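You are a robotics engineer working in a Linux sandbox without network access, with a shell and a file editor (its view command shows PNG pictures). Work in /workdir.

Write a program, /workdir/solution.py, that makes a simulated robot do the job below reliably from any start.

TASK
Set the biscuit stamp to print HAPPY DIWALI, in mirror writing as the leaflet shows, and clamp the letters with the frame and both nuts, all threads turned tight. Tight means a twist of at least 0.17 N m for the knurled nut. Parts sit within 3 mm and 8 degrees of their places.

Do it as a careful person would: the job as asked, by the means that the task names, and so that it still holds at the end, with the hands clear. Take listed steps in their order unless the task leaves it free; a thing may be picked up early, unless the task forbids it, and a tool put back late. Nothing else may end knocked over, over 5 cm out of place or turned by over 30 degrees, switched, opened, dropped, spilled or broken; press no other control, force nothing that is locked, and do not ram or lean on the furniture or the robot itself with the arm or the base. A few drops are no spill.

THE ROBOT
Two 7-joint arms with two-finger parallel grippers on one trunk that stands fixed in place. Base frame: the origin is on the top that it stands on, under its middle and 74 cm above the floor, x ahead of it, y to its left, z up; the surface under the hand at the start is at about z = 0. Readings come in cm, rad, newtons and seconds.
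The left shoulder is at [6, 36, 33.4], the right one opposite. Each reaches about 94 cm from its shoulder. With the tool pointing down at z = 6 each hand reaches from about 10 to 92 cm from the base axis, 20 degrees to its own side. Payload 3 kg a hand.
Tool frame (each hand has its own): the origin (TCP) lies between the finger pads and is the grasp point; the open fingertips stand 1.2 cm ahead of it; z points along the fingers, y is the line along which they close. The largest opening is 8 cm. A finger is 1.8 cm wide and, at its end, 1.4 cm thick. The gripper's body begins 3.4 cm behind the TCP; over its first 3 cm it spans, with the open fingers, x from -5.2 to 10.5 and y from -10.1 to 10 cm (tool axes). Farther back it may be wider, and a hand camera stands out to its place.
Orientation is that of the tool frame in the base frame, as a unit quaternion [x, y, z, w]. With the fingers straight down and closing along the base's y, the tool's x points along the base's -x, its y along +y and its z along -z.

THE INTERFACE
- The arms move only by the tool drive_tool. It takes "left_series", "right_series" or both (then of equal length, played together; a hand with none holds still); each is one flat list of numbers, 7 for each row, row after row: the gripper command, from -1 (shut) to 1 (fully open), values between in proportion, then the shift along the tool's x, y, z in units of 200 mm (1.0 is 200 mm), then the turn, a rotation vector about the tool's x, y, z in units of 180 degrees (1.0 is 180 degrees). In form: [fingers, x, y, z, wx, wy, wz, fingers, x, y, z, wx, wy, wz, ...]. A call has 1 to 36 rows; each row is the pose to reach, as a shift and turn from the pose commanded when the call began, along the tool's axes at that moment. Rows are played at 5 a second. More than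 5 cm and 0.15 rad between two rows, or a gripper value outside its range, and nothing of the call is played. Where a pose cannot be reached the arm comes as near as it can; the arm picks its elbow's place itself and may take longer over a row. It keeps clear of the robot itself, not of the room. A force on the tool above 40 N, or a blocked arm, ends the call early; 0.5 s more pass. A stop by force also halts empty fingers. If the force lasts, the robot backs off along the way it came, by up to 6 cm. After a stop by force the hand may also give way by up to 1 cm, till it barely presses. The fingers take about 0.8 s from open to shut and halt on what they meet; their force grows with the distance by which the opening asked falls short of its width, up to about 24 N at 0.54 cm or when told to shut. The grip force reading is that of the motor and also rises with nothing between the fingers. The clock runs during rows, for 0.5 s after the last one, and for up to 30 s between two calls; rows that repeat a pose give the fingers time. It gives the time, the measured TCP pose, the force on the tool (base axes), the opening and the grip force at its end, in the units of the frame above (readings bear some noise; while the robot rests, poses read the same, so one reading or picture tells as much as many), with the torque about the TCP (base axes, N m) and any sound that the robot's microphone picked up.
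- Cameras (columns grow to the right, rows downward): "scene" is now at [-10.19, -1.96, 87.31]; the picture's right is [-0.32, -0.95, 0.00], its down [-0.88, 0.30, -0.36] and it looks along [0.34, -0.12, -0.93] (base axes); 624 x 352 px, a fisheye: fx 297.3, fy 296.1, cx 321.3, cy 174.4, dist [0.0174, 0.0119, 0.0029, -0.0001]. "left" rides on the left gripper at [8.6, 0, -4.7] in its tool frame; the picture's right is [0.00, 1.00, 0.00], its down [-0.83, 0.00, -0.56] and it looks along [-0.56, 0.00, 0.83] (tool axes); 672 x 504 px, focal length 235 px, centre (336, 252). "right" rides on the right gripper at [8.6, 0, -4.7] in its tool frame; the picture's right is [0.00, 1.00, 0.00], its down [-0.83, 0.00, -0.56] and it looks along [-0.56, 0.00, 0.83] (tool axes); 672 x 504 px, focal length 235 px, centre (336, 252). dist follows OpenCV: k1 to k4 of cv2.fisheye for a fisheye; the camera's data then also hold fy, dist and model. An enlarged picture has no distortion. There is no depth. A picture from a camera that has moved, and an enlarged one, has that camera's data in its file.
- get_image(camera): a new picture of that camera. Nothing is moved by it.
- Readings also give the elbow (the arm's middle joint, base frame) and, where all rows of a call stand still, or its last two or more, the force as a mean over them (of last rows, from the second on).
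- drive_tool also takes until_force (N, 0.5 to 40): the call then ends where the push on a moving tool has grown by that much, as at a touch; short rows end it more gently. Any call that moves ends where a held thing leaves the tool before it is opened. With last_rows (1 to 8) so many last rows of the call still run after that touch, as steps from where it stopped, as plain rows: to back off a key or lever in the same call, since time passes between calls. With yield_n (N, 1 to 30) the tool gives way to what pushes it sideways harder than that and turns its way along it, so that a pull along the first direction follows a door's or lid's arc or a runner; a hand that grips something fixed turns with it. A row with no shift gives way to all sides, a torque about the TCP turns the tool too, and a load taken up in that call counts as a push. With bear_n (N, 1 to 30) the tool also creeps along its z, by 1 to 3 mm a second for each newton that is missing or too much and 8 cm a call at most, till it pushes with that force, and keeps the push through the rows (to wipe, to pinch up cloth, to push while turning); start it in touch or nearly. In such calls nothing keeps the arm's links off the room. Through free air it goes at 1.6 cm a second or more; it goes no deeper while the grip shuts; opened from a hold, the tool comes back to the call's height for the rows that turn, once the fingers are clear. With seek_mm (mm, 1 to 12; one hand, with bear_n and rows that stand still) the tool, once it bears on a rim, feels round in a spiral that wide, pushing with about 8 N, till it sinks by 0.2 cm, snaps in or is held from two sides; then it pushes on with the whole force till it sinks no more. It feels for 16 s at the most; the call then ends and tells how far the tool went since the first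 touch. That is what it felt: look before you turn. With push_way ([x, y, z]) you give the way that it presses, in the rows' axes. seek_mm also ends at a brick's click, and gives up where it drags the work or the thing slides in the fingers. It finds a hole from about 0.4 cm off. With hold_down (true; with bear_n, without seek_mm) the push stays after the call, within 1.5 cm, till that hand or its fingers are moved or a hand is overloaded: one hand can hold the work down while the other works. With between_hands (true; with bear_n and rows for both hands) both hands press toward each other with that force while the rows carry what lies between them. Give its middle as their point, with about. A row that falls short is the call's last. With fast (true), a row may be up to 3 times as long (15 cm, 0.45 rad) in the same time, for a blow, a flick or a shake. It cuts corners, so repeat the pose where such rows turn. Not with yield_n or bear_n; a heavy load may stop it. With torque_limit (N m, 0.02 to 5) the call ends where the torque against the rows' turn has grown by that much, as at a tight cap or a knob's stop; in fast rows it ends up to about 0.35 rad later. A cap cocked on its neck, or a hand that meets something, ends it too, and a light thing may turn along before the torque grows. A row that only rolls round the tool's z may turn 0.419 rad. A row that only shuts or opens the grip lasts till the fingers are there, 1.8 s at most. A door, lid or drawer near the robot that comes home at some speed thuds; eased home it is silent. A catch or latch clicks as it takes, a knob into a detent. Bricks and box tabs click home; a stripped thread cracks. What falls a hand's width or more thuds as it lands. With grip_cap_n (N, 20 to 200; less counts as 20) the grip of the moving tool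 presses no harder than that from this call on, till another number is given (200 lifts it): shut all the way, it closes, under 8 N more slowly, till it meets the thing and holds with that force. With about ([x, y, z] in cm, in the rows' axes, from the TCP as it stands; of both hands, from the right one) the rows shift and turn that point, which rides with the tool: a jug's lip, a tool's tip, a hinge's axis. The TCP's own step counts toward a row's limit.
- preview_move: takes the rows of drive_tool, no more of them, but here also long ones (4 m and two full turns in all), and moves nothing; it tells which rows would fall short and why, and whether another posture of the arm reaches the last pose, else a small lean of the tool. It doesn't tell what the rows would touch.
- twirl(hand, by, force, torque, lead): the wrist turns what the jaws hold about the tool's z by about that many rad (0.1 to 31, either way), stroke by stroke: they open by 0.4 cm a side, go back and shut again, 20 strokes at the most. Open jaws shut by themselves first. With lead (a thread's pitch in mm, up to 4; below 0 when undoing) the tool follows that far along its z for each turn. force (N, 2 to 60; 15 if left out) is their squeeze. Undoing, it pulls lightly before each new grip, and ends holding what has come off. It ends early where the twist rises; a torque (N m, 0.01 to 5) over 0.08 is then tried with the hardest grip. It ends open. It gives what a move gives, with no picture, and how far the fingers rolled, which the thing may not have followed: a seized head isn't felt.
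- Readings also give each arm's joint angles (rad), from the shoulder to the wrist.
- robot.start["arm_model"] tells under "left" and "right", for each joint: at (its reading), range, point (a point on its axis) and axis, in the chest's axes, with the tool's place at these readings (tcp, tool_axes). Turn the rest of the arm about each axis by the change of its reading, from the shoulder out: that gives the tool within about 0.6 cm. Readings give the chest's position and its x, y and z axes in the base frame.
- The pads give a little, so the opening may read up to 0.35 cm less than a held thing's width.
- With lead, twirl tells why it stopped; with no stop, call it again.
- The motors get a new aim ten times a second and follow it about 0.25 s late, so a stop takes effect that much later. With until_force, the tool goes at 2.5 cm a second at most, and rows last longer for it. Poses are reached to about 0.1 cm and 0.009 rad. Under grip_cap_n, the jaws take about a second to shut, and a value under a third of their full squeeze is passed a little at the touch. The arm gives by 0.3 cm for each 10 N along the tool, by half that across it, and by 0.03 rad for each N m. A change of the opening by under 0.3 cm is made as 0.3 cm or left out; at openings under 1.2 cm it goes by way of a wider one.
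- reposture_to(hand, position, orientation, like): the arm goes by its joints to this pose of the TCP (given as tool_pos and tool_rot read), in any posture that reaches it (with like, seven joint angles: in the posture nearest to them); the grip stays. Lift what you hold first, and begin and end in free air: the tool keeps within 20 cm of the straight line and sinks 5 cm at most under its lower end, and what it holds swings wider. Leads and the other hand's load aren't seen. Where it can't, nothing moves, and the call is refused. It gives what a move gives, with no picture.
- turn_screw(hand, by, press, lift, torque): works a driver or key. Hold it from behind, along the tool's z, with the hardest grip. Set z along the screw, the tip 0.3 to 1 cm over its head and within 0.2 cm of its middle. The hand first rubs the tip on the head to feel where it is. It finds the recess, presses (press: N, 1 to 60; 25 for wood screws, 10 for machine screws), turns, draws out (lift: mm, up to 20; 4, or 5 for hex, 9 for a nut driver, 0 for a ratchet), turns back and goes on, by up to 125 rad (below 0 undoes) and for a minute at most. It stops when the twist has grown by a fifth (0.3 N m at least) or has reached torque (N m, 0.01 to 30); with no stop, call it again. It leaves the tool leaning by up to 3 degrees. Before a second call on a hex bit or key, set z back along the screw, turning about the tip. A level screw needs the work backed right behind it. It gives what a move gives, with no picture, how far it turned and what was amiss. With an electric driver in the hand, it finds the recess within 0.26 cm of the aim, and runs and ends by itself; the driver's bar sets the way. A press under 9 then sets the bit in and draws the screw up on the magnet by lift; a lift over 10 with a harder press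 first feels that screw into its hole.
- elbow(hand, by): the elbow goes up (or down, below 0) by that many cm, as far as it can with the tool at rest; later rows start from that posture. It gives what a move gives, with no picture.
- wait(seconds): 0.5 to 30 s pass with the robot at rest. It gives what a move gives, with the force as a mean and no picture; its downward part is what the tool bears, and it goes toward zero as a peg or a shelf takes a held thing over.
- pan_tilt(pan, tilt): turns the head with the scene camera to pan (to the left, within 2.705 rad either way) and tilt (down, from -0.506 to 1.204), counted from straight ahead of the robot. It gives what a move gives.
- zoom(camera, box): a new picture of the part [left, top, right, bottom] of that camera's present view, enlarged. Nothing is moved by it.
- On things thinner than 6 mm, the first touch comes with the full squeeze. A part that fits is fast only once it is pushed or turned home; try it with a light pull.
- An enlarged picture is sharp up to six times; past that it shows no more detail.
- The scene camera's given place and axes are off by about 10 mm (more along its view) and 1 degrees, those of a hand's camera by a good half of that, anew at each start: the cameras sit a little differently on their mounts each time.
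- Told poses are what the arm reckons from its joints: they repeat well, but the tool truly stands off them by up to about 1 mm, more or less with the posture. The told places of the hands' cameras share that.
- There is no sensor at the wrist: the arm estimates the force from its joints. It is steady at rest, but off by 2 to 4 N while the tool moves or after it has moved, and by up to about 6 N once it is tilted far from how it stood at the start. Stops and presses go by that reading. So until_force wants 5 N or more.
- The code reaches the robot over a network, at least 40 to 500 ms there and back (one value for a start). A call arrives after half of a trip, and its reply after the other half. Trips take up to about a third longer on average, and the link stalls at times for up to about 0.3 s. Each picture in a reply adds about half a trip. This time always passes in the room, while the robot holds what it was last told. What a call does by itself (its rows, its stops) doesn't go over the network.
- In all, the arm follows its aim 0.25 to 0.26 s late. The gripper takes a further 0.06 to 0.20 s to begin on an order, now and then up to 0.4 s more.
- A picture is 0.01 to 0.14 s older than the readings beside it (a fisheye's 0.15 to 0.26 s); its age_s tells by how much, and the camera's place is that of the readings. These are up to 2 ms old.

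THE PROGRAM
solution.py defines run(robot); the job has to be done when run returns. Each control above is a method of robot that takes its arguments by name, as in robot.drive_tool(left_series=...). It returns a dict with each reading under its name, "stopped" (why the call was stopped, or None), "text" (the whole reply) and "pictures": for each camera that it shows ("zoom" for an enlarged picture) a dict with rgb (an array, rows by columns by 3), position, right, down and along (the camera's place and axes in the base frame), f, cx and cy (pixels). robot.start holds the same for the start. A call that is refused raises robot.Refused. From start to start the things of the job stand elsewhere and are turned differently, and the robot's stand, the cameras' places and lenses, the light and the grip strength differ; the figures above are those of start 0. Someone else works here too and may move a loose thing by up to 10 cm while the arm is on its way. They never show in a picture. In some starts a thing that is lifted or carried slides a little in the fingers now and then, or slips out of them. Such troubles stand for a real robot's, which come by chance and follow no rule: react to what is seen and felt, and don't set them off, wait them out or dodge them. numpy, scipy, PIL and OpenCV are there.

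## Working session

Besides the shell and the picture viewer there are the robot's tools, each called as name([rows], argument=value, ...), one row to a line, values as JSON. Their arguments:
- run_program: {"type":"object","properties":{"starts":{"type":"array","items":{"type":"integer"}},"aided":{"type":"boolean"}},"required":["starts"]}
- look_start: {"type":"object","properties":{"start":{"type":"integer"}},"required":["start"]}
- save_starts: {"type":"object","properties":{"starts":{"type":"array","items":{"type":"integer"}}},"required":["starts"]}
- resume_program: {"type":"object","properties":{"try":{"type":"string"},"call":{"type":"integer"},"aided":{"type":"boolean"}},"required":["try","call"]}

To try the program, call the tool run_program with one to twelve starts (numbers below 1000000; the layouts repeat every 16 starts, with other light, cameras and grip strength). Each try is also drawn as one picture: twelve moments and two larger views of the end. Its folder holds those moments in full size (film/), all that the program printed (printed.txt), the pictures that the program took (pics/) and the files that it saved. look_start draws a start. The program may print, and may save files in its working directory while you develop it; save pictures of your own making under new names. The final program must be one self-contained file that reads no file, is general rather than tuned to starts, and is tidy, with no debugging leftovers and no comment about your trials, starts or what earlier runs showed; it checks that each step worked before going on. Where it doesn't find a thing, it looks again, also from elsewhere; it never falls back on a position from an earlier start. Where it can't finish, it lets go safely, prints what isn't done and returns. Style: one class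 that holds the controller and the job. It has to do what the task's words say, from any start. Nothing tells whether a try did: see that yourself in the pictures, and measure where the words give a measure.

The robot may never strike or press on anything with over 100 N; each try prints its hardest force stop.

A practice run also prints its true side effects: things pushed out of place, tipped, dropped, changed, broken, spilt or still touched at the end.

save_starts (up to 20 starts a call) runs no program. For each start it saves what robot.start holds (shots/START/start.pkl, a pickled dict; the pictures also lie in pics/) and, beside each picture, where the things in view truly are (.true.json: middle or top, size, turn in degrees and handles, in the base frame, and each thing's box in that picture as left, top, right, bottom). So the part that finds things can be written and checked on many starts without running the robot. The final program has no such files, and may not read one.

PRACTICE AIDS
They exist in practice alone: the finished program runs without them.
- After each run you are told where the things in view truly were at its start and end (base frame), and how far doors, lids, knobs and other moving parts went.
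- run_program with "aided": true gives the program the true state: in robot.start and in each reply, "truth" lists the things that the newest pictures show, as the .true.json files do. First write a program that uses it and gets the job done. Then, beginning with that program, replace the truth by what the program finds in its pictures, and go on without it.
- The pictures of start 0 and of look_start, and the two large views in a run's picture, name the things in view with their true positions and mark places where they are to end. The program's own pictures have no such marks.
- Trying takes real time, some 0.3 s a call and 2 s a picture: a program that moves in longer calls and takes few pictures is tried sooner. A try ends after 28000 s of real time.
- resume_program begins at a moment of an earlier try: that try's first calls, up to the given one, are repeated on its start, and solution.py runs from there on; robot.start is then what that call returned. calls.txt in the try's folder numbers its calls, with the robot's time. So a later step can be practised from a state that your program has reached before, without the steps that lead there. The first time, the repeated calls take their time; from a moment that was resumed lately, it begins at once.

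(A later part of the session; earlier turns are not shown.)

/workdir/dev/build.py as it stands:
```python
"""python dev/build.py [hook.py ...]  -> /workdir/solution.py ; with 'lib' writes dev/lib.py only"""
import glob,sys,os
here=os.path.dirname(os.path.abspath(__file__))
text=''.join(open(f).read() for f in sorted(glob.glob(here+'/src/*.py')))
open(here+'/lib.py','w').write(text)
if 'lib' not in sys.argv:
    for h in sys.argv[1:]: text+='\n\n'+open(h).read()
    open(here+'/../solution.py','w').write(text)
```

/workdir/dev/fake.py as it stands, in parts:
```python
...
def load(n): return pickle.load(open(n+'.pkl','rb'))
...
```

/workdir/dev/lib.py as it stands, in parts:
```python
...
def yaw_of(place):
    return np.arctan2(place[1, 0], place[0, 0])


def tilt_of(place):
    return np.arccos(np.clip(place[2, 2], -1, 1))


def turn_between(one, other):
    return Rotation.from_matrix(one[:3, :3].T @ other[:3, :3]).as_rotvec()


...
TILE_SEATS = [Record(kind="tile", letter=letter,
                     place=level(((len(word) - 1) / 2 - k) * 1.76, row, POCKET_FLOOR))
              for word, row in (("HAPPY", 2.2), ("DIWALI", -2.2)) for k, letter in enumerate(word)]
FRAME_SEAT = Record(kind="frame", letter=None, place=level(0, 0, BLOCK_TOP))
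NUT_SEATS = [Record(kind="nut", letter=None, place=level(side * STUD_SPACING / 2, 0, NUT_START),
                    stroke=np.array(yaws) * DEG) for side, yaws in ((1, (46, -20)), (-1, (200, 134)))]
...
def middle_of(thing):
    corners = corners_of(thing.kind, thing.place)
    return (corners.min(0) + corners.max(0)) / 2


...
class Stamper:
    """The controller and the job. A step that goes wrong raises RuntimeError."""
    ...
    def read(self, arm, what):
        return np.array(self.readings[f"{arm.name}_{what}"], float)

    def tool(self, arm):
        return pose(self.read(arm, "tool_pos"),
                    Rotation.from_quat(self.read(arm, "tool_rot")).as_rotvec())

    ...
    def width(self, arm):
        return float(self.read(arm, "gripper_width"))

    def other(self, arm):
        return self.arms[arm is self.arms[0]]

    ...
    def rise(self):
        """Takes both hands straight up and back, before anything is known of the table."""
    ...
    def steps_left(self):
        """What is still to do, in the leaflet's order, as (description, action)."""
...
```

```bash
cd /workdir; cat dev/src/g_job.py; cat dev/fake.py
```

```text
    # ------------------------------------------------------------ taking and putting down

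    def plan_seating(self, arm, seat, held, width, obstacles):
        plans = []
        for place in seatings(seat):
            goal = self.block @ place @ inverse(held)
            way = [goal, raised(goal, 1.5)]
            stops = [raised(goal, 6.5), goal]
            if seat.kind == "nut":
                stops.append(self.turned(goal, seat, seat.stroke[1] - seat.stroke[0]))
                way.append(stops[-1])
            if self.room_for_hand(way, width + RELEASE, obstacles).min() > 0.03:
                plan = self.posture(arm, stops, obstacles)
                if plan:
                    plan.place = place
                    plan.cost += 8 * max(0.1 - self.room_for_hand(way, width, obstacles).min(), 0)
                    plans.append(plan)
        return cheapest(plans)

    def plan_pick(self, things, seat):
        """The best way to take one of these things; with a seat, to take it straight there."""
        best, onward = None, {}
        around = {id(thing): self.obstacles([thing]) for thing in things}
        grips = [grip for thing in things for grip in grips_on(thing, seat is not None)]
        for grip in grips:
            above = raised(grip.tool, 2.5)
            grip.stops = [above @ pose((0, 0, -3.5)), above, grip.tool]
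            grip.at_hand = [arm for arm in self.arms if grip.thing.close and np.less(
                apart(arm.aim, grip.stops[0]), (3, 0.3)).all()]
            grip.cost -= len(grip.at_hand)
        for grip in sorted(grips, key=lambda grip: grip.cost):
            if best and grip.cost > best.cost - 1.2:
                break
            obstacles = around[id(grip.thing)]
            room = self.room_for_hand([grip.tool, raised(grip.tool, 0.6), raised(grip.tool, 1.5),
                                       *grip.stops[:2]], grip.opening, obstacles)
            cost = grip.cost + 4 * max(0.6 - room[1:].min(), 0)
            if room.min() < 0.1 or best and cost > best.cost - 1.2:
                continue
            for arm in grip.at_hand or self.arms:
                plan = self.posture(arm, grip.stops, obstacles)
                if plan and seat:
                    key = (arm.name, id(grip.thing), *grip.held.round(2).ravel())
                    if key not in onward:
                        onward[key] = self.plan_seating(arm, seat, grip.held, grip.width, obstacles)
                    if not onward[key]:
                        continue
                    plan.cost += onward[key].cost
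                if plan:
                    plan.cost, plan.grip, plan.direct = plan.cost + cost, grip, seat is not None
                    best = cheapest([best, plan])
        return best

    def take(self, plan):
        arm, grip = plan.arm, plan.grip
        self.move(arm, grip.stops[1] if apart(arm.aim, grip.stops[0])[0] < 0.6 else grip.stops[0],
                  grip.opening, rest=0)
        if self.feel(arm, grip.stops[1]) or self.feel(arm, self.true_up(arm, grip.tool), 0.35):
            note("touch", self, arm, grip.tool)
            if apart(self.tool(arm), grip.tool)[0] > 0.3:
                raise RuntimeError(f"the fingers met something at the {name_of(grip.thing)}")
        self.set_fingers(arm, 0.0)
        note("grip", self, arm, grip)
        if not grip.width - (0.25 if plan.direct else 1.0) < self.width(arm) < grip.width + 0.25:
            self.set_fingers(arm, grip.opening)
            raise RuntimeError(f"the fingers didn't close well on the {name_of(grip.thing)}")
        miss = (inverse(grip.tool) @ self.tool(arm))[:3, 3] * (1, 0, 1)
        arm.load = Record(kind=grip.thing.kind, letter=grip.thing.letter, held=pose(-miss) @ grip.held)
        self.things = [thing for thing in self.things if thing is not grip.thing]
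        rows = self.line(arm, grip.stops[1], None, 0.8)
        if self.drive(arm, rows + [(0.0, grip.stops[1] @ pose((0, 0, -k))) for k in (1.2, 2.4, 3.5)]):
            raise RuntimeError(f"the {name_of(grip.thing)} is caught on something")

    def release(self, arm, opening):
        arm.load = None
        self.set_fingers(arm, opening)
        self.move(arm, raised(arm.aim, 2.0), step=0.7, rest=0)
        self.move(arm, raised(arm.aim, 3.5))

    def put_down(self, arm):
        """Sets the load on a free spot of the table, as near to upright as the wrist allows."""
        load = arm.load
        centre = corners_of(load.kind, np.eye(4)).mean(0) * (0, 0, 0.7)

        def lowest(tool):
            return corners_of(load.kind, tool @ load.held)[:, 2].min()

        def unrest(pitch):
            place = fingers_down(0, pitch) @ load.held
            return carry(place, centre)[2] - lowest(fingers_down(0, pitch)) + 0.6 * tilt_of(place)

        pitch = min(np.arange(-30, 41, 2) * DEG, key=unrest)
        obstacles, low, tall = self.obstacles(), self.low_obstacles(), self.tall_obstacles()
        spots = np.array([(x, y, 6, 0) for x, y in product(range(14, 62, 2), range(-40, 41, 2))])
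        free = (np.minimum(gap(spots[:, None] - (0, 0, 5, 0), low, 10),
                           10 if load.kind == "frame" else 5.5)
                + 0.5 * np.minimum(gap(spots[:, None] + (0, 0, 6, 0), tall, 12), 11)
                - 0.02 * np.linalg.norm(spots[:, :2] - arm.aim[:2, 3], axis=1)
                - 0.04 * np.linalg.norm(spots[:, :2] - (28, 0), axis=1))
        for x, y in spots[np.argsort(-free)[:60:3], :2]:
            plans = []
            for yaw in range(0, 360, 30):
                tool = fingers_down(yaw * DEG, pitch)
                goal = level(x, y, -lowest(tool)) @ tool
                balls = carry_balls(goal @ load.held, OUTSIDES[load.kind])
                if self.room_for_hand([goal], 4, obstacles)[0] > 0 and gap(balls, low) > 0.8:
                    plans.append(self.posture(arm, [raised(goal, 6), goal], obstacles))
            plan = cheapest(plans)
            if plan and plan.cost < 3:
                break
        if not plan:
            raise RuntimeError(f"no room to put the {name_of(load)} down")
        self.travel(plan)
        goal = plan.stops[1]
        self.move(arm, raised(goal, 2.0), rest=0)
        self.feel(arm, raised(goal, -0.5), 0.2, 6)
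        place = self.tool(arm) @ load.held
        self.release(arm, self.width(arm) + 1.6)
        self.things.append(Record(kind=load.kind, letter=load.letter, place=place, close=False))
        self.look_around(arm, np.array([x, y, 1.0]), 8)

    def drag_out(self, thing):
        """Slides a part that is hemmed in toward free room, with the shut fingers on its top."""
        obstacles, middle = self.obstacles([thing]), middle_of(thing)
        top = corners_of(thing.kind, thing.place)[:, 2].max()
        balls = carry_balls(raised(thing.place, 0.3), OUTSIDES[thing.kind])
        rim = balls[balls[:, 2] > middle[2]]
        ways = [np.array([np.cos(angle), np.sin(angle), 0, 0]) for angle in np.arange(16) * np.pi / 8]
        way = max(ways, key=lambda way: sum(gap(rim * (1, 1, 0, 1) + (0, 0, top - 0.15, 0) + way * far,
                                                obstacles, far) / far for far in (0.7, 1.5, 3.5)))[:3]
        plans = []
        for arm, yaw in product(self.arms, range(0, 360, 30)):
            touch = level(*middle[:2] + 0.6 * way[:2]) @ pinch(yaw * DEG, 0, top)
            stops = [raised(touch, 5), touch, pose(3.8 * way) @ touch]
            room = self.room_for_hand(stops, 0, obstacles).min()
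            plans.append(self.posture(arm, stops, obstacles) if room > 0 else None)
            if plans[-1]:
                plans[-1].cost -= 4 * min(room, 0.5)
        plan = cheapest(plans)
        if not plan:
            raise RuntimeError(f"the {name_of(thing)} is out of reach")
        arm = plan.arm
        self.travel(plan)
        if not thing.close:
            self.move(arm, plan.stops[0], 5.0)
            return self.look_around(arm, middle, 8)
        self.move(arm, raised(plan.stops[1], 1.2), 0.0, rest=4)
        if self.feel(arm, raised(plan.stops[1], -0.5), 0.15, 6):
            self.move(arm, raised(arm.aim, -0.15))
            self.feel(arm, pose(3.8 * way) @ arm.aim, 0.3, 15)
        self.release(arm, 0.0)
        self.move(arm, arm.aim, 5.0)
        self.look_around(arm, middle + 2 * way, 8)

    def candidates(self, seat):
        """Loose things that suit the seat, or else tiles whose letter can't be read as they lie."""
        def suiting(letter):
            return [thing for thing in self.things if (thing.kind, thing.letter) == (seat.kind, letter)]

        def known():
            return suiting(seat.letter) or suiting(None)

        if not known():
            self.survey()
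        if not known():
            self.search(known)
        if not known():
            raise RuntimeError(f"no {name_of(seat)} is to be found")
        return known()

    def fetch(self, seat):
        """Gets a part for the seat into a hand, moving it first if need be; gives the arm."""
        for _ in range(12):
            things = self.candidates(seat)
            plan = (things[0].letter == seat.letter and self.plan_pick(things, seat)
                    or self.plan_pick(things, None))
            note("plan", self, plan)
            if not plan:
                self.drag_out(max(things, key=lambda thing: thing.close))
            elif not plan.grip.at_hand:
                self.travel(plan)
                self.move(plan.arm, plan.stops[0], max(plan.grip.opening, 3.0))
                self.look_around(plan.arm, middle_of(plan.grip.thing), 10 if seat.kind == "frame" else 8)
            else:
                self.take(plan)
                if plan.direct:
                    return plan.arm
                self.put_down(plan.arm)
        raise RuntimeError(f"the {name_of(seat)} can't be got hold of")

    # ------------------------------------------------------------ the job

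    def turned(self, tool, seat, angle):
        stud = level(*carry(self.block, seat.place[:3, 3]))
        return stud @ level(0, 0, 0, angle) @ inverse(stud) @ tool

    def insert(self, arm, seat):
        """Lowers the load into its seat, feeling for the way in; tells whether it went home."""
        load, entry = arm.load, ENTRY[seat.kind]
        plan = self.plan_seating(arm, seat, load.held, self.width(arm), self.obstacles())
        if not plan:
            return False
        self.travel(plan)
        for offsets in SEARCH_OFFSETS:
            self.move(arm, raised(self.block @ plan.place @ inverse(load.held), 4.9 - seat.place[2, 3]),
                      rest=2)
            self.measure_load(arm)
            self.locate_block(arm, carry(self.block, seat.place[:3, 3] * (0.6, 0.4, 1)))
            goal = self.block @ plan.place @ inverse(load.held)
            if self.room_for_hand([goal], self.width(arm) + RELEASE, self.obstacles())[0] < -0.15:
                return False
            for offset in offsets:
                shifted = pose(self.block[:3, :2] @ offset) @ goal
                over = max(self.tool(arm)[2, 3] - goal[2, 3], entry + 0.3)
                self.move(arm, raised(shifted, over))
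                if over < entry + 0.6 or not self.feel(arm, raised(shifted, entry + 0.3), 0.3, 6):
                    self.move(arm, self.true_up(arm, raised(shifted, entry + 0.3)))
                    self.feel(arm, raised(arm.aim, -entry - 0.6), 0.12, 6)
                height = self.tool(arm)[2, 3] - goal[2, 3]
                note("insert", self, arm, offset, height, shifted)
                if height < min(entry / 2, 0.3):
                    return True
                self.move(arm, raised(arm.aim, 0.3), rest=0)
        return False

    def fill(self, seat):
        """Brings the right part to a seat and checks that it is there."""
        arm = self.fetch(seat)
        if not self.insert(arm, seat):
            raise RuntimeError(f"the {name_of(seat)} didn't go into its place")
        if seat.kind == "nut":
            self.move(arm, self.turned(arm.aim, seat, seat.stroke[1] - seat.stroke[0]))
        self.seated.append(seat)
        self.release(arm, self.width(arm) + RELEASE)
        self.check_seats(self.locate_block(arm, carry(self.block, seat.place[:3, 3])), [seat])

    def inspect(self):
        """Looks at the stamp from above and checks every part that should be on it."""
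        middle = carry(self.block, (0, 0, BLOCK_TOP))
        arm = self.vantage(self.arms, middle, (150, 180, 210), 17)
        if not arm:
            raise RuntimeError("the stamp can't be looked at")
        self.check_seats(self.locate_block(arm, middle), self.seated)

    def nut_tool(self, seat, yaw, pitch=0.0):
        return self.block @ level(*seat.place[:2, 3]) @ pinch(yaw, pitch, NUT_HOME + 0.27)

    def plan_tightening(self, seat, far):
        """Postures for the hand that turns a nut and for the one that steadies the other nut."""
        obstacles, plans = self.obstacles(), []
        cage = self.nut_tool(far, np.arctan2(0, far.place[0, 3]), -20 * DEG)
        stops = [self.nut_tool(seat, yaw) for yaw in np.linspace(*seat.stroke, 3)]
        for arm in self.arms:
            hold = self.posture(self.other(arm), [raised(cage, 6), cage], obstacles)
            if hold:
                joints = solve_arm(hold.arm, cage)
                beside = self.body_balls(hold.arm, joints[abs(joints - hold.joints).sum(1).argmin()])
                plans.append(self.posture(arm, [raised(stops[0], 6)] + stops, obstacles, beside))
                if plans[-1]:
                    plans[-1].cost, plans[-1].hold = plans[-1].cost + hold.cost, hold
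        return cheapest(plans)

    def straddle(self, arm, seat, yaw, pitch, opening):
        """Lowers the open fingers around a nut on its stud."""
        self.move(arm, arm.aim, opening)
        view = self.locate_block(arm, carry(self.block, seat.place[:3, 3] * (0.8, 1, 1)))
        self.check_seats(view, [seat])
        goal = self.nut_tool(seat, yaw, pitch)
        self.move(arm, raised(goal, 2.2))
        if self.feel(arm, self.true_up(arm, goal), 0.25) and apart(self.tool(arm), goal)[0] > 0.2:
            raise RuntimeError("the fingers met something at the nut")

    def tighten(self, seat):
        """Turns a nut down in strokes. The other hand keeps the block from turning along, and
        the push that it takes for this measures the twist."""
        far = NUT_SEATS[seat is NUT_SEATS[0]]
        plan = self.plan_tightening(seat, far)
        if not plan:
            raise RuntimeError("the hands can't both get at the nuts")
        arm, holder = plan.arm, plan.hold.arm
        self.travel(plan.hold)
        self.straddle(holder, far, np.arctan2(0, far.place[0, 3]), -20 * DEG, 2.9)
        self.swing(arm, plan.joints)
        self.straddle(arm, seat, seat.stroke[0], 0.0, 3.05)
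        sweep = [arm.aim @ level(0, 0, 0, angle) for angle in np.linspace(0, np.ptp(seat.stroke), 5)]
        across, firm = self.block[:3, 1], 0
        for count in range(45):
            slack = self.read(holder, "force")
            if self.drive(arm, [(0.0, tool) for tool in sweep + sweep[-1:]]):
                raise RuntimeError("the turning hand was stopped")
            twist = abs((self.read(holder, "force") - slack) @ across) * STUD_SPACING / 100
            gripped = self.width(arm) > 2.1
            note("stroke", self, arm, count, twist, slack)
            if self.drive(arm, [(3.05, tool) for tool in sweep[::-1]]) or not gripped:
                raise RuntimeError("the turning hand has lost the nut")
            firm = firm + 1 if twist > TIGHT else 0
            if firm == 2:
                break
        self.release(arm, 3.05)
        offset = self.seen_offset(self.locate_block(arm, carry(self.block, seat.place[:3, 3])), seat)
        self.release(holder, 3.3)
        if firm < 2 or offset is None or offset > NUT_HOME - NUT_START + 0.2:
            raise RuntimeError("the nut didn't come down tight")
        self.tight.append(seat)

    def prepare(self):
        self.robot.pan_tilt(pan=0.0, tilt=1.0)
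        view = self.survey()
        block_seen = self.block
        for arm in self.arms:
            self.calibrate(arm)
        self.calibrate_head(view, block_seen)
        self.things = []
        self.survey()
        self.calibrated = True

    def clear_hands(self):
        """Lifts both hands, sets down what they hold and takes them out of the way."""
        for arm in self.arms:
            if arm.aim[2, 3] < 12:
                if not arm.load and self.width(arm) > 0.3:
                    self.set_fingers(arm, max(arm.opening, self.width(arm) + RELEASE * (arm.opening == 0)))
                self.move(arm, raised(arm.aim, 6), step=1.0)
        for arm in self.arms:
            if arm.load:
                self.put_down(arm)
        for arm in self.arms:
            self.park(arm)

    def steps_left(self):
        """What is still to do, in the leaflet's order, as (description, action)."""
        def missing(seats):
            return [(f"placing the {name_of(seat)}", partial(self.fill, seat))
                    for seat in seats if not among(seat, self.seated)]

        steps = [] if self.calibrated else [("finding the parts", self.prepare)]
        steps += missing(TILE_SEATS + [FRAME_SEAT] + NUT_SEATS)
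        return steps + [("tightening a nut", partial(self.tighten, seat))
                        for seat in NUT_SEATS[::-1] if not among(seat, self.tight)]

    def work(self):
        self.rise()
        setbacks = 0
        while self.steps_left() and setbacks < 6:
            name, action = self.steps_left()[0]
            try:
                if setbacks:
                    self.clear_hands()
                    if self.calibrated:
                        self.survey()
                note("step", self, name)
                action()
                setbacks = 0
            except (RuntimeError, self.robot.Refused) as trouble:
                print(f"While {name}: {trouble}.")
                setbacks += 1
        self.clear_hands()
        left = [name for name, _ in self.steps_left()]
        print("Not done: " + ", ".join(left) + "." if left else "The stamp is set and clamped.")


def run(robot):
    Stamper(robot).work()
import sys,pickle,os,time; sys.path.insert(0,'/workdir/dev')
os.system('python /workdir/dev/build.py lib')
from lib import *
np.set_printoptions(precision=2,suppress=True,linewidth=170)
def load(n): return pickle.load(open(n+'.pkl','rb'))
class Fake:
    class Refused(Exception): pass
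    def __init__(s,n):
        s.n=n; s.start=pickle.load(open(f'/workdir/shots/{n}/start.pkl','rb')); s.k=0
    def get_image(s,camera): s.k=0; return {'pictures':{'scene':load(f'/workdir/data/{s.n}/s')['pic']}}
    def zoom(s,camera,box):
        k=s.k; s.k+=1; return {'pictures':{'zoom':load(f'/workdir/data/{s.n}/s{k//4}{k%4}')['pic']}}
def stamper(n):
    c=Stamper(Fake(n)); d=load(f'/workdir/data/{n}/s00'); c.readings=d['read']
    for a in c.arms:
        a.parked=True; j=solve_arm(a,level(40,a.shoulder[1],38)@fingers_down(np.pi)); a.rest=j[awkwardness(a,j).argmin()]
    return c
def truths(n):
    import glob; T={}
    for f in sorted(glob.glob(f'/workdir/data/{n}/*.pkl')):
        for t in load(f[:-4])['truth']: T[t['name'],tuple(np.round(t['centre'],0)) if 'tile' in t['name'] or 'nut' in t['name'] else 0]=t
    return list(T.values())
def show(view,items,path=None,crop=None,S=1):
    im=np.clip(np.exp(view.any)-6,0,255).astype(np.uint8); im[view.hidden>0]=im[view.hidden>0]//2+np.uint8([0,0,70])
    im=cv2.resize(im,None,fx=S,fy=S,interpolation=cv2.INTER_CUBIC)
    for o,T in items:
        seen=inverse(view.place)@T; p,n,d,w=find_edges(view,o,seen,3); uv=pixels(view,carry(seen,p))
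        ok=(w>.5)&(abs((uv*n).sum(1)-d)<1.5)
        for u,k in zip(uv,ok): cv2.circle(im,tuple(np.round(((u+.5)*S-.5)*8).astype(int).tolist()),6,(0,255,0) if k else (255,0,255),-1,cv2.LINE_AA,3)
    if path: cv2.imwrite(path,im[...,::-1])
    return im
def state(n):
    c=stamper(n); vars(c).update(pickle.load(open(f'/tmp/state{n}.pkl','rb'))); return c
```

```bash
cd /workdir; cat /tmp/t6.py; ls /tmp/*.pkl /tmp/*.py; ls runs; python - <<'E'
import pickle
d=pickle.load(open('data/0/s00.pkl','rb'))
for t in d['truth']: print(t)
E
```

```text
import sys; sys.path.insert(0,'/workdir/dev')
from fake import *
import lib
def corrected(n):
    c=stamper(n); v=c.scene_view(); c.find_furnishings(v); seen=c.block
    B=[t for t in truths(n) if 'block' in t['name']][0]; c.block=level(*B['centre'][:2],0,B['yaw']*DEG)
    c.calibrate_head(v,seen); c.survey(); return c
if __name__=='__main__':
  for n in map(int,sys.argv[1:]):
    c=corrected(n); pickle.dump({k:v for k,v in vars(c).items() if k!='robot'},open(f'/tmp/state{n}.pkl','wb')); out=[]
    for seat in TILE_SEATS+[FRAME_SEAT]+NUT_SEATS:
        th=[t for t in c.things if (t.kind,t.letter)==(seat.kind,seat.letter)] or [t for t in c.things if (t.kind,t.letter)==(seat.kind,None)]
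        t0=time.time()
        if not th: out.append(name_of(seat)+' MISSING'); c.seated.append(seat); continue
        p=th[0].letter==seat.letter and c.plan_pick(th,seat) or c.plan_pick(th,None); t=time.time()-t0
        if not p: out.append(f'{name_of(seat)} NOPLAN{middle_of(th[0])[:2].round()} {t:.0f}s'); c.things=[x for x in c.things if x is not th[0]]
        else:
            g=p.grip; pitch=np.degrees(np.arcsin(g.tool[2,0]))
            out.append(f"{seat.letter or seat.kind}:{p.arm.name[0]}{p.cost:.1f}"+(f' p{pitch:.0f}' if abs(pitch)>3 else '')+('' if p.direct else ' STAGE')+(f'@{middle_of(g.thing)[:2].round()}' if p.cost>4 or not p.direct else '')+(f' {t:.0f}s' if t>4 else ''))
            c.things=[x for x in c.things if x is not g.thing]
        c.seated.append(seat)
    for seat in NUT_SEATS:
        p=c.plan_tightening(seat,NUT_SEATS[seat is NUT_SEATS[0]]); out.append('T:'+(f'{p.arm.name[0]}{p.cost:.1f}' if p else 'NONE'))
    print(n,np.array(c.dbg),[round(yaw_of(t.place)/DEG) for t in c.trays],' '.join(out),flush=True)
/tmp/lst.py
/tmp/m.py
/tmp/state0.pkl
/tmp/state1.pkl
/tmp/state10.pkl
/tmp/state11.pkl
/tmp/state12.pkl
/tmp/state13.pkl
/tmp/state14.pkl
/tmp/state15.pkl
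/tmp/state2.pkl
/tmp/state3.pkl
/tmp/state4.pkl
/tmp/state5.pkl
/tmp/state6.pkl
/tmp/state7.pkl
/tmp/state8.pkl
/tmp/state9.pkl
/tmp/t.py
/tmp/t2.py
/tmp/t3.py
/tmp/t4.py
/tmp/t5.py
/tmp/t6.py
/tmp/t7.py
002_start0
003_start0
004_start2
005_start2
006_start0
006_start1
006_start2
006_start3
006_start4
006_start5
006_start6
006_start7
007_start10
007_start11
007_start12
007_start13
007_start14
007_start15
007_start8
007_start9
008_start0
009_start0
010_start0
011_start0
012_start0
013_start0
014_start0
015_start2
016_start0
{'name': 'stamp block', 'centre': [38.3, -1.8, 1.9], 'size': [17.6, 9.2, 3.7], 'yaw': -90.0, 'tilt': 0, 'foot_top_z': [0.0, 3.7]}
{'name': 'letter h tile', 'centre': [37.4, 29.3, 1.6], 'size': [1.5, 2.4, 2.4], 'yaw': -90.0, 'tilt': 0, 'foot_top_z': [0.4, 2.8]}
{'name': 'letter a tile', 'centre': [49.2, 2.1, 1.2], 'size': [1.5, 2.4, 2.4], 'yaw': -8.0, 'tilt': 0, 'foot_top_z': [0.0, 2.4]}
{'name': 'letter p tile', 'centre': [30.5, 22.1, 1.6], 'size': [1.5, 2.4, 2.4], 'yaw': -21.0, 'tilt': 0, 'foot_top_z': [0.4, 2.8]}
{'name': 'letter y tile', 'centre': [36.0, -21.6, 1.6], 'size': [1.5, 2.4, 2.4], 'yaw': -90.0, 'tilt': 0, 'foot_top_z': [0.4, 2.8]}
{'name': 'letter d tile', 'centre': [26.2, -4.2, 1.2], 'size': [1.5, 2.4, 2.4], 'yaw': 49.0, 'tilt': 0, 'foot_top_z': [0.0, 2.4]}
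{'name': 'letter i tile', 'centre': [47.0, 28.2, 1.6], 'size': [1.5, 2.4, 2.4], 'yaw': 136.0, 'tilt': 0, 'foot_top_z': [0.4, 2.8]}
{'name': 'letter w tile', 'centre': [23.0, -15.3, 1.2], 'size': [1.5, 2.4, 2.4], 'yaw': 172.0, 'tilt': 0, 'foot_top_z': [0.0, 2.4]}
{'name': 'letter a tile', 'centre': [37.4, 24.1, 1.6], 'size': [1.5, 2.4, 2.4], 'yaw': -90.0, 'tilt': 0, 'foot_top_z': [0.4, 2.8]}
{'name': 'letter l tile', 'centre': [25.0, -38.0, 1.2], 'size': [1.5, 2.4, 2.4], 'yaw': -32.0, 'tilt': 0, 'foot_top_z': [0.0, 2.4]}
{'name': 'letter i tile', 'centre': [48.3, 7.8, 1.2], 'size': [1.5, 2.4, 2.4], 'yaw': 30.0, 'tilt': 0, 'foot_top_z': [0.0, 2.4]}
{'name': 'teal frame', 'centre': [23.9, -27.5, 1.7], 'size': [17.2, 8.4, 1.4], 'yaw': -1.0, 'tilt': 7, 'foot_top_z': [0.0, 3.4]}
{'name': 'knurled nut', 'centre': [44.1, -29.2, 0.9], 'size': [2.5, 2.5, 1.0], 'yaw': -140.0, 'tilt': 0, 'foot_top_z': [0.4, 1.5]}
{'name': 'knurled nut', 'centre': [35.0, -30.1, 0.9], 'size': [2.5, 2.5, 1.0], 'yaw': -152.0, 'tilt': 0, 'foot_top_z': [0.4, 1.5]}
{'name': 'letter e tile', 'centre': [43.6, 29.3, 1.6], 'size': [1.5, 2.4, 2.4], 'yaw': -90.0, 'tilt': 0, 'foot_top_z': [0.4, 2.8]}
{'name': 'letter t tile', 'centre': [36.0, -26.0, 1.6], 'size': [1.5, 2.4, 2.4], 'yaw': -90.0, 'tilt': 0, 'foot_top_z': [0.4, 2.8]}
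```

View /workdir/start0/pics/000_scene.png

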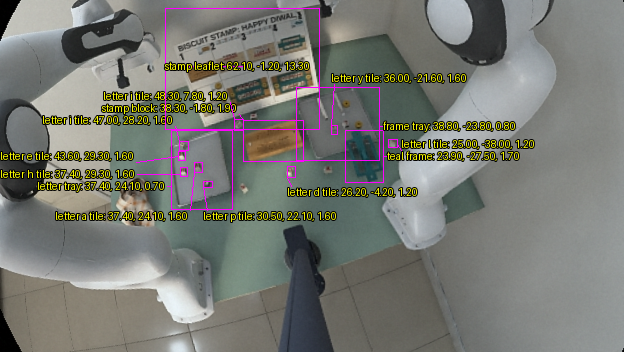

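```bash
cd /workdir; cat > dev/hook.py <<'E'
# ---- dev hook
import pickle, time, traceback, base64
np.set_printoptions(precision=2, suppress=True, linewidth=200)
RESUME = None
class Spy:
    def __init__(s, robot):
        s.r = robot; s.start = robot.start; s.Refused = robot.Refused; s.n = 0; s.truth = []; s.t = 0; s.pics = 0
    def __getattr__(s, name):
        f = getattr(s.r, name)
        def g(**k):
            s.n += 1
            try:
                out = f(**k)
            except s.Refused as e:
                say('REFUSED', name, str(e)[:300]); raise
            if out.get('truth'): s.truth = out['truth']
            if 'time_s' in out: s.t = out['time_s']
            if out.get('pictures'): s.pics += 1
            if name == 'reposture_to' and out.get('stopped'): say('STOP', out['text'][:300])
            if name == 'drive_tool' and ('short' in out['text'] or (out.get('stopped') and 'until_force' not in k)): say('TEXT', out['text'][:400].replace('\n', ' '))
            return out
        return g
SPY = None
def say(*a):
    print(f'[{SPY.n} {SPY.t:.0f}s]', *a, flush=True)
def truth_of(thing, place=None):
    place = thing.place if place is None else place
    key = {'tile': 'tile', 'nut': 'nut', 'frame': 'teal'}[thing.kind]
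    mid = middle_of(Record(kind=thing.kind, place=place))
    c = [t for t in SPY.truth if key in t['name']]
    if not c: return ''
    t = min(c, key=lambda t: np.linalg.norm(np.subtract(t['centre'], mid)))
    if np.linalg.norm(np.subtract(t['centre'], mid)) > 2.5: return ' NOTRUTH'
    dy = (np.degrees(yaw_of(place)) - t['yaw'] + 90) % 180 - 90
    nm = t['name'].split()[1].upper() if thing.kind == 'tile' else ''
    return f" err{mid - t['centre']}" + (f'{dy:.0f}' if thing.kind != 'nut' else '') + (f' IS {nm}' if nm != (thing.letter or '') else '')
def brief(t):
    return f"{t.letter or t.kind}{middle_of(t)}{np.degrees(yaw_of(t.place)):.0f}" + (f' tilt{np.degrees(tilt_of(t.place)):.0f}' if tilt_of(t.place) > .06 else '') + f" q{getattr(t, 'quality', 0):.2f}"
def block_truth(b):
    t = [t for t in SPY.truth if 'block' in t['name']]
    return f"err{b[:2, 3] - t[0]['centre'][:2]}{np.degrees(yaw_of(b)) - t[0]['yaw']:.1f}" if t else ''
def note(what, *a):
    if what == 'calibrate': say(what, a[0], a[1][:3], a[1][3:6] * 100, a[1][6:9], a[1][9:] * 100, round(a[2], 2))
    elif what == 'survey':
        c = a[0]; say(what, np.array(c.dbg), c.block[:2, 3], block_truth(c.block), '; '.join(brief(t) for t in c.things))
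    elif what == 'look':
        c, arm, p, span = a
        say(what, arm.name, '; '.join(brief(t) + truth_of(t) for t in c.things if np.linalg.norm((middle_of(t) - p)[:2]) < span))
    elif what == 'block':
        c, b, q = a; say(what, (b - c.block)[:3, 3], f'{np.degrees(yaw_of(b) - yaw_of(c.block)):.2f} q{q:.2f}', block_truth(b))
    elif what == 'load':
        c, arm, held, first, q = a
        say(what, (held - arm.load.held)[:3, 3], np.degrees(turn_between(arm.load.held, held)), f'q{first:.2f} {q:.2f}', truth_of(arm.load, c.tool(arm) @ held))
    elif what == 'plan':
        p = a[1]
        say(what, p and f"{p.arm.name} {brief(p.grip.thing)} cost{p.cost:.1f} pitch{np.degrees(np.arcsin(p.grip.tool[2, 0])):.0f} yaw{np.degrees(yaw_of(p.grip.tool)):.0f} open{p.grip.opening:.1f} {'direct' if p.direct else 'STAGE'} {'at hand' if p.grip.at_hand else ''}")
    elif what == 'touch':
        c, arm, goal = a; say('TOUCH', (c.tool(arm) - goal)[:3, 3], c.read(arm, 'force'))
    elif what == 'grip':
        c, arm, g = a; say(what, c.width(arm), round(g.width, 2), (c.tool(arm) - g.tool)[:3, 3], c.read(arm, 'force'))
    elif what == 'insert':
        c, arm, off, h, goal = a; say(what, off, f'h{h:.2f}', (c.tool(arm) - goal)[:3, 3], c.read(arm, 'force'), bool(c.readings['stopped']))
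    elif what == 'stroke':
        c, arm, count, twist, slack = a; say(what, count, f'{twist:.3f}', c.width(arm), slack, c.read(c.other(arm), 'force'), c.read(arm, 'force'), c.read(arm, 'torque'))
    elif what == 'step':
        c = a[0]; say('=====', a[1], f'cpu{time.process_time():.0f} pics{SPY.pics}')
        d = {k: v for k, v in vars(c).items() if k not in ('robot', 'readings')}
        seats = TILE_SEATS + [FRAME_SEAT] + NUT_SEATS
        for k in ('seated', 'tight'): d[k] = [[s is x for s in seats].index(True) for x in d[k]]
        pickle.dump((SPY.n, d), open(f'state{SPY.n:04d}.pkl', 'wb'))
    else: say(what, *[np.round(x, 2) if isinstance(x, (float, np.floating)) else x for x in a])
def run(robot):
    global SPY
    SPY = Spy(robot)
    try:
        if RESUME:
            SPY.n, d = pickle.loads(base64.b64decode(RESUME))
            c = Stamper.__new__(Stamper); vars(c).update(d); c.robot = SPY; c.readings = robot.start
            seats = TILE_SEATS + [FRAME_SEAT] + NUT_SEATS
            c.seated = [seats[k] for k in c.seated]; c.tight = [seats[k] for k in c.tight]
            c.readings = SPY.wait(seconds=0.5)
            c.rise = lambda: None
        else:
            c = Stamper(SPY)
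        globals().get('job', Stamper.work)(c)
    except Exception:
        print(traceback.format_exc())
    say('END', f'cpu{time.process_time():.0f} pics{SPY.pics}')
E
cat > dev/resume.py <<'E'
"""python dev/resume.py RUN CALL [hooks] : builds a solution that goes on from a saved state"""
import sys,os,base64,glob
run,call=sys.argv[1],int(sys.argv[2])
f=glob.glob(f'/workdir/runs/{run}*/**/state{call:04d}.pkl',recursive=True)[0]
open('/tmp/res.py','w').write('RESUME=%r\n'%base64.b64encode(open(f,'rb').read()))
os.system('python /workdir/dev/build.py /workdir/dev/hook.py /tmp/res.py '+' '.join(sys.argv[3:])); print(f)
E
cat > /tmp/job1.py <<'E'
def job(c):
    c.rise()
    for k in range(4):
        name, action = c.steps_left()[0]
        note('step', c, name); action()
    note('step', c, 'end')
E
python dev/build.py dev/hook.py /tmp/job1.py; python -c "import solution"; head -20 runs/016_start0/calls.txt
```

```text
1 1.3 s pan_tilt
2 2.5 s drive_tool
3 4.3 s drive_tool
4 5.4 s drive_tool
5 7.0 s drive_tool
6 8.0 s reposture_to
7 9.4 s reposture_to
8 9.5 s get_image
9 12.0 s reposture_to
10 13.1 s drive_tool
11 13.2 s zoom
12 18.6 s reposture_to
13 19.6 s drive_tool
14 19.8 s zoom
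15 25.2 s reposture_to
16 26.2 s drive_tool
17 26.3 s zoom
18 27.6 s reposture_to
19 28.6 s drive_tool
20 28.8 s zoom
```

run_program(starts=[0], aided=true)

```text
start 0: the program ran to its end; ended at 149 s after 125 calls; force stops 0; side effects: stamp h is still touched; picture: runs/017_start0/film.png
truly, at the start (base frame, cm): stamp block middle [38.3, -1.8, 1.9], turned -90.0 degrees; letter h tile middle [37.4, 29.3, 1.6], turned -90.0 degrees; letter a tile middle [49.2, 2.1, 1.2], turned -8.0 degrees; letter p tile middle [30.5, 22.1, 1.6], turned -21.0 degrees; letter y tile middle [36.0, -21.6, 1.6], turned -90.0 degrees; letter d tile middle [26.2, -4.2, 1.2], turned 49.0 degrees; letter i tile middle [47.0, 28.2, 1.6], turned 136.0 degrees; letter a tile middle [37.4, 24.1, 1.6], turned -90.0 degrees; letter l tile middle [25.0, -38.0, 1.2], turned -32.0 degrees; letter i tile middle [48.3, 7.8, 1.2], turned 30.0 degrees; teal frame middle [23.9, -27.5, 1.7], turned -1.0 degrees; knurled nut middle [44.1, -29.2, 0.9], turned -140.0 degrees; letter e tile middle [43.6, 29.3, 1.6], turned -90.0 degrees; stamp leaflet middle [62.1, -1.2, 13.3], turned -89.0 degrees; letter tray middle [37.4, 24.1, 0.7], turned -90.0 degrees; frame tray middle [38.8, -23.8, 0.8], turned -90.0 degrees
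truly, at the end (base frame, cm): stamp block middle [38.3, -1.8, 1.9], turned -90.0 degrees; letter h tile middle [40.5, -4.7, 3.9], turned 90.0 degrees; letter a tile middle [49.2, 2.1, 1.2], turned -8.0 degrees; letter p tile middle [30.5, 22.1, 1.6], turned -21.0 degrees; letter p tile middle [25.6, 11.0, 1.2], turned 112.0 degrees; letter y tile middle [36.0, -21.6, 1.6], turned -90.0 degrees; letter d tile middle [26.2, -4.2, 1.2], turned 49.0 degrees; letter i tile middle [47.0, 28.2, 1.6], turned 136.0 degrees; letter w tile middle [23.0, -15.3, 1.2], turned 172.0 degrees; letter a tile middle [37.4, 24.1, 1.6], turned -90.0 degrees; letter l tile middle [25.0, -38.0, 1.2], turned -32.0 degrees; letter i tile middle [48.3, 7.8, 1.2], turned 30.0 degrees; teal frame middle [23.9, -27.5, 1.7], turned -1.0 degrees; knurled nut middle [35.0, -30.1, 0.9], turned -152.0 degrees; frame tray middle [38.8, -23.8, 0.8], turned -90.0 degrees; stamp leaflet middle [62.1, -1.2, 13.3], turned -89.0 degrees
  0.92]-1 q0.97; T[ 35.94 -25.86   1.6 ]-93 q0.74; frame[ 23.92 -27.35   1.19]178 tilt6 q0.93
[51 50s] ===== placing the H tile cpu6 pics26
[51 50s] plan right H[37.41 29.28  1.6 ]91 q0.84 cost1.6 pitch10 yaw91 open2.9 direct 
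[55 62s] tray [0.   0.21] 0.72
[55 62s] look right A[37.34 24.01  1.6 ]-91 q0.70 err[-0.06 -0.09 -0.  ]-1; E[43.62 29.25  1.58]-89 q0.69 err[ 0.02 -0.05 -0.02]1; H[37.35 29.3   1.59]90 q0.66 err[-0.05  0.   -0.01]0
[55 62s] plan right H[37.35 29.3   1.59]90 q0.66 cost0.1 pitch10 yaw90 open2.9 direct at hand
[59 68s] grip 1.84 1.9 [ 0.    0.07 -0.03] [-2.7  2.   2.3]
[63 76s] load [-0.16 -0.02 -0.02] [-0.09 -1.    0.17] q0.90 0.90  err[-0.    0.18 -0.05]-0
[64 76s] block [-0.01  0.62  0.07] 0.00 q0.63 err[-0.01  0.64]-0.3
[68 83s] insert (0, 0) h0.53 [0.02 0.01 0.53] [-2.9  3.3  2.6] True
[72 88s] insert (0.09, 0) h0.52 [0.02 0.05 0.52] [-1.4  2.   2.5] True
[76 92s] insert (-0.09, 0) h0.55 [0.1  0.06 0.55] [-1.4  3.2  2.4] True
[79 95s] load [-0.04  0.02  0.06] [-0.19 -0.37  0.25] q0.87 0.87  err[ 0.05  0.18 -0.03]1
[80 95s] block [-0.   -0.06 -0.  ] -0.06 q0.64 err[-0.02  0.58]-0.4
[84 101s] insert (0, 0.08) h0.47 [0.05 0.03 0.47] [-0.7  1.4  1.7] True
[88 106s] insert (0, -0.08) h0.45 [ 0.02 -0.04  0.45] [-1.   2.4  3.2] True
[92 111s] insert (0.18, 0) h0.47 [-0.    0.01  0.47] [-1.7  2.4  3.1] True
[96 116s] insert (-0.18, 0) h0.47 [0.02 0.03 0.47] [-0.1  2.2  2.6] True
[99 118s] load [ 0.01  0.   -0.02] [ 0.12 -0.11 -0.31] q0.88 0.88  err[ 0.01  0.23 -0.03]0
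[100 118s] block [-0.    0.04  0.  ] 0.05 q0.63 err[-0.02  0.61]-0.3
[104 125s] insert (0.1, 0.1) h0.45 [-0.02  0.02  0.45] [-2.3  2.2  1.6] True
[108 129s] insert (-0.1, 0.1) h0.49 [0.04 0.02 0.49] [-2.1  2.4  2. ] True
[112 134s] insert (-0.1, -0.1) h0.47 [ 0.02 -0.01  0.47] [-1.8  2.2  1.5] True
[116 139s] insert (0.1, -0.1) h0.49 [-0.02 -0.02  0.49] [-2.1  1.5  1.6] True
[120 143s] insert (0.28, 0) h0.48 [0.1  0.   0.47] [-2.   1.8 -0.7] True
[124 148s] insert (-0.28, 0) h0.49 [ 0.04 -0.05  0.49] [-2.   0.9  0.3] True
Traceback (most recent call last):
  File "solution.py", line 1751, in run
    globals().get('job', Stamper.work)(c)
    ~~~~~~~~~~~~~~~~~~~~~~~~~~~~~~~~~~^^^
  File "solution.py", line 1761, in job
    note('step', c, name); action()
                           ~~~~~~^^
  File "solution.py", line 1531, in fill
    raise RuntimeError(f"the {name_of(seat)} didn't go into its place")
RuntimeError: the H tile didn't go into its place

[125 149s] END cpu7 pics33
```

```bash
cd /workdir; head -30 runs/017_start0/printed.txt; ls runs/017_start0 runs/017_start0/pics; sed -n 45,70p runs/017_start0/calls.txt
```

```text
[6 9s] ===== finding the parts cpu1 pics0
[16 11s] survey [0.38 0.8  0.66 0.97] [37.07 -1.71] err[-1.23  0.09]-0.4 I[46.08 28.8   1.6 ]136 q0.97; I[47.4   7.92  1.2 ]31 q0.95; W[ 21.58 -15.73   1.2 ]172 q0.94; P[24.19 11.22  1.2 ]111 q0.94; E[42.58 29.93  1.6 ]-91 q0.90; A[48.27  2.04  1.2 ]-7 q0.88; L[ 23.62 -39.02   1.2 ]-32 q0.87; D[24.82 -4.37  1.2 ]50 q0.87; Y[ 34.87 -22.19   1.6 ]-90 q0.85; H[36.25 29.93  1.6 ]89 q0.84; P[29.23 22.57  1.6 ]-22 q0.82; A[36.25 24.61  1.6 ]-90 q0.81; T[ 34.91 -26.73   1.6 ]-91 q0.80; nut[ 33.8  -30.89   0.92]-2 q0.99; nut[ 43.07 -29.95   0.92]1 q0.95; frame[ 22.53 -28.26   1.11]179 tilt10 q0.75
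[28 30s] calibrate left [-0.15 -0.09  1.6 ] [-0.49 -0.08 -0.07] [ 0.15  1.25 -0.01] [0.07 0.01 0.01] 0.95
[41 48s] calibrate right [-0.13 -0.64 -0.45] [ 0.44  0.12 -0.52] [-0.09 -0.04  0.01] [ 0.   -0.06 -0.08] 0.89
[51 50s] survey [0.33 0.83 0.61 0.97] [38.29 -1.78] err[-0.01  0.02]-0.3 P[25.56 11.05  1.2 ]111 q0.98; I[47.1  28.24  1.6 ]135 q0.96; I[48.35  7.82  1.2 ]30 q0.95; W[ 22.97 -15.15   1.2 ]171 q0.94; A[49.22  2.1   1.2 ]-8 q0.90; D[26.14 -4.11  1.2 ]52 q0.89; E[43.65 29.31  1.6 ]-90 q0.87; Y[ 36.   -21.48   1.6 ]-92 q0.87; L[ 24.93 -37.81   1.2 ]-34 q0.86; H[37.41 29.28  1.6 ]91 q0.84; P[30.46 22.08  1.6 ]-24 q0.81; A[37.33 24.08  1.6 ]-89 q0.80; nut[ 34.94 -29.95   0.92]-1 q0.98; nut[ 44.08 -29.09   0.92]-1 q0.97; T[ 35.94 -25.86   1.6 ]-93 q0.74; frame[ 23.92 -27.35   1.19]178 tilt6 q0.93
[51 50s] ===== placing the H tile cpu6 pics26
[51 50s] plan right H[37.41 29.28  1.6 ]91 q0.84 cost1.6 pitch10 yaw91 open2.9 direct 
[55 62s] tray [0.   0.21] 0.72
[55 62s] look right A[37.34 24.01  1.6 ]-91 q0.70 err[-0.06 -0.09 -0.  ]-1; E[43.62 29.25  1.58]-89 q0.69 err[ 0.02 -0.05 -0.02]1; H[37.35 29.3   1.59]90 q0.66 err[-0.05  0.   -0.01]0
[55 62s] plan right H[37.35 29.3   1.59]90 q0.66 cost0.1 pitch10 yaw90 open2.9 direct at hand
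[59 68s] grip 1.84 1.9 [ 0.    0.07 -0.03] [-2.7  2.   2.3]
[63 76s] load [-0.16 -0.02 -0.02] [-0.09 -1.    0.17] q0.90 0.90  err[-0.    0.18 -0.05]-0
[64 76s] block [-0.01  0.62  0.07] 0.00 q0.63 err[-0.01  0.64]-0.3
[68 83s] insert (0, 0) h0.53 [0.02 0.01 0.53] [-2.9  3.3  2.6] True
[72 88s] insert (0.09, 0) h0.52 [0.02 0.05 0.52] [-1.4  2.   2.5] True
[76 92s] insert (-0.09, 0) h0.55 [0.1  0.06 0.55] [-1.4  3.2  2.4] True
[79 95s] load [-0.04  0.02  0.06] [-0.19 -0.37  0.25] q0.87 0.87  err[ 0.05  0.18 -0.03]1
[80 95s] block [-0.   -0.06 -0.  ] -0.06 q0.64 err[-0.02  0.58]-0.4
[84 101s] insert (0, 0.08) h0.47 [0.05 0.03 0.47] [-0.7  1.4  1.7] True
[88 106s] insert (0, -0.08) h0.45 [ 0.02 -0.04  0.45] [-1.   2.4  3.2] True
[92 111s] insert (0.18, 0) h0.47 [-0.    0.01  0.47] [-1.7  2.4  3.1] True
[96 116s] insert (-0.18, 0) h0.47 [0.02 0.03 0.47] [-0.1  2.2  2.6] True
[99 118s] load [ 0.01  0.   -0.02] [ 0.12 -0.11 -0.31] q0.88 0.88  err[ 0.01  0.23 -0.03]0
[100 118s] block [-0.    0.04  0.  ] 0.05 q0.63 err[-0.02  0.61]-0.3
[104 125s] insert (0.1, 0.1) h0.45 [-0.02  0.02  0.45] [-2.3  2.2  1.6] True
[108 129s] insert (-0.1, 0.1) h0.49 [0.04 0.02 0.49] [-2.1  2.4  2. ] True
[112 134s] insert (-0.1, -0.1) h0.47 [ 0.02 -0.01  0.47] [-1.8  2.2  1.5] True
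[116 139s] insert (0.1, -0.1) h0.49 [-0.02 -0.02  0.49] [-2.1  1.5  1.6] True
[120 143s] insert (0.28, 0) h0.48 [0.1  0.   0.47] [-2.   1.8 -0.7] True
[124 148s] insert (-0.28, 0) h0.49 [ 0.04 -0.05  0.49] [-2.   0.9  0.3] True
runs/017_start0:
calls.txt
film
film.png
pics
printed.txt
solution.py
state0006.pkl
state0051.pkl

runs/017_start0/pics:
000_left.json
000_left.png
000_right.json
000_right.png
000_scene.json
000_scene.png
009_scene.json
009_scene.png
010_zoom.json
010_zoom.png
011_zoom.json
011_zoom.png
012_zoom.json
012_zoom.png
013_zoom.json
013_zoom.png
014_zoom.json
014_zoom.png
015_zoom.json
015_zoom.png
016_zoom.json
016_zoom.png
017_zoom.json
017_zoom.png
021_zoom.json
021_zoom.png
025_zoom.json
025_zoom.png
028_zoom.json
028_zoom.png
032_zoom.json
032_zoom.png
037_zoom.json
037_zoom.png
040_zoom.json
040_zoom.png
044_zoom.json
044_zoom.png
048_zoom.json
048_zoom.png
050_scene.json
050_scene.png
051_zoom.json
051_zoom.png
052_zoom.json
052_zoom.png
053_zoom.json
053_zoom.png
054_zoom.json
054_zoom.png
055_zoom.json
055_zoom.png
056_zoom.json
056_zoom.png
057_zoom.json
057_zoom.png
058_zoom.json
058_zoom.png
064_zoom.json
064_zoom.png
074_zoom.json
074_zoom.png
075_zoom.json
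075_zoom.png
093_zoom.json
093_zoom.png
094_zoom.json
094_zoom.png
117_zoom.json
117_zoom.png
118_zoom.json
118_zoom.png
45 50.8 s zoom
46 51.1 s zoom
47 51.3 s zoom
48 51.6 s zoom
49 51.8 s zoom
50 52.0 s zoom
51 52.3 s zoom
52 57.2 s reposture_to
53 60.9 s reposture_to
54 62.3 s drive_tool
55 62.4 s zoom
56 63.9 s drive_tool
57 64.8 s drive_tool
58 67.0 s drive_tool
59 68.2 s drive_tool
60 70.3 s drive_tool
61 74.8 s reposture_to
62 76.5 s drive_tool
63 76.6 s zoom
64 76.8 s zoom
65 77.9 s drive_tool
66 80.0 s drive_tool
67 81.0 s drive_tool
68 82.8 s drive_tool
69 83.6 s drive_tool
70 84.6 s drive_tool
```

```bash
cd /workdir; cat dev/mont.py; cat runs/017_start0/pics/075_zoom.json; python dev/mont.py /tmp/m.png 2 runs/017_start0/pics/064_zoom.png runs/017_start0/pics/074_zoom.png runs/017_start0/pics/075_zoom.png runs/017_start0/pics/040_zoom.png
```

```text
import sys,pickle,numpy as np
from PIL import Image,ImageDraw
def load(n):
    if n.endswith('.png') or n.endswith('.jpg'): return Image.open(n).convert('RGB')
    return Image.fromarray(pickle.load(open(n+'.pkl','rb'))['pic']['rgb'])
out=sys.argv[1]; cols=int(sys.argv[2]); ims=[load(n) for n in sys.argv[3:]]
w=max(i.width for i in ims); h=max(i.height for i in ims)
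W=Image.new('RGB',(w*cols,h*((len(ims)+cols-1)//cols)))
for k,i in enumerate(ims):
    ImageDraw.Draw(i).text((3,3),sys.argv[3+k][-30:],fill=(255,255,0))
    W.paste(i,((k%cols)*w,(k//cols)*h))
W.save(out)
{"position": [40.43, -12.86, 13.22], "right": [-1.0, 0.0061, -0.001], "down": [0.0051, 0.9118, 0.4107], "along": [0.0034, 0.4106, -0.9118], "f": 405.0, "cx": 296.4, "cy": 131.4, "age_s": 0.036}
```

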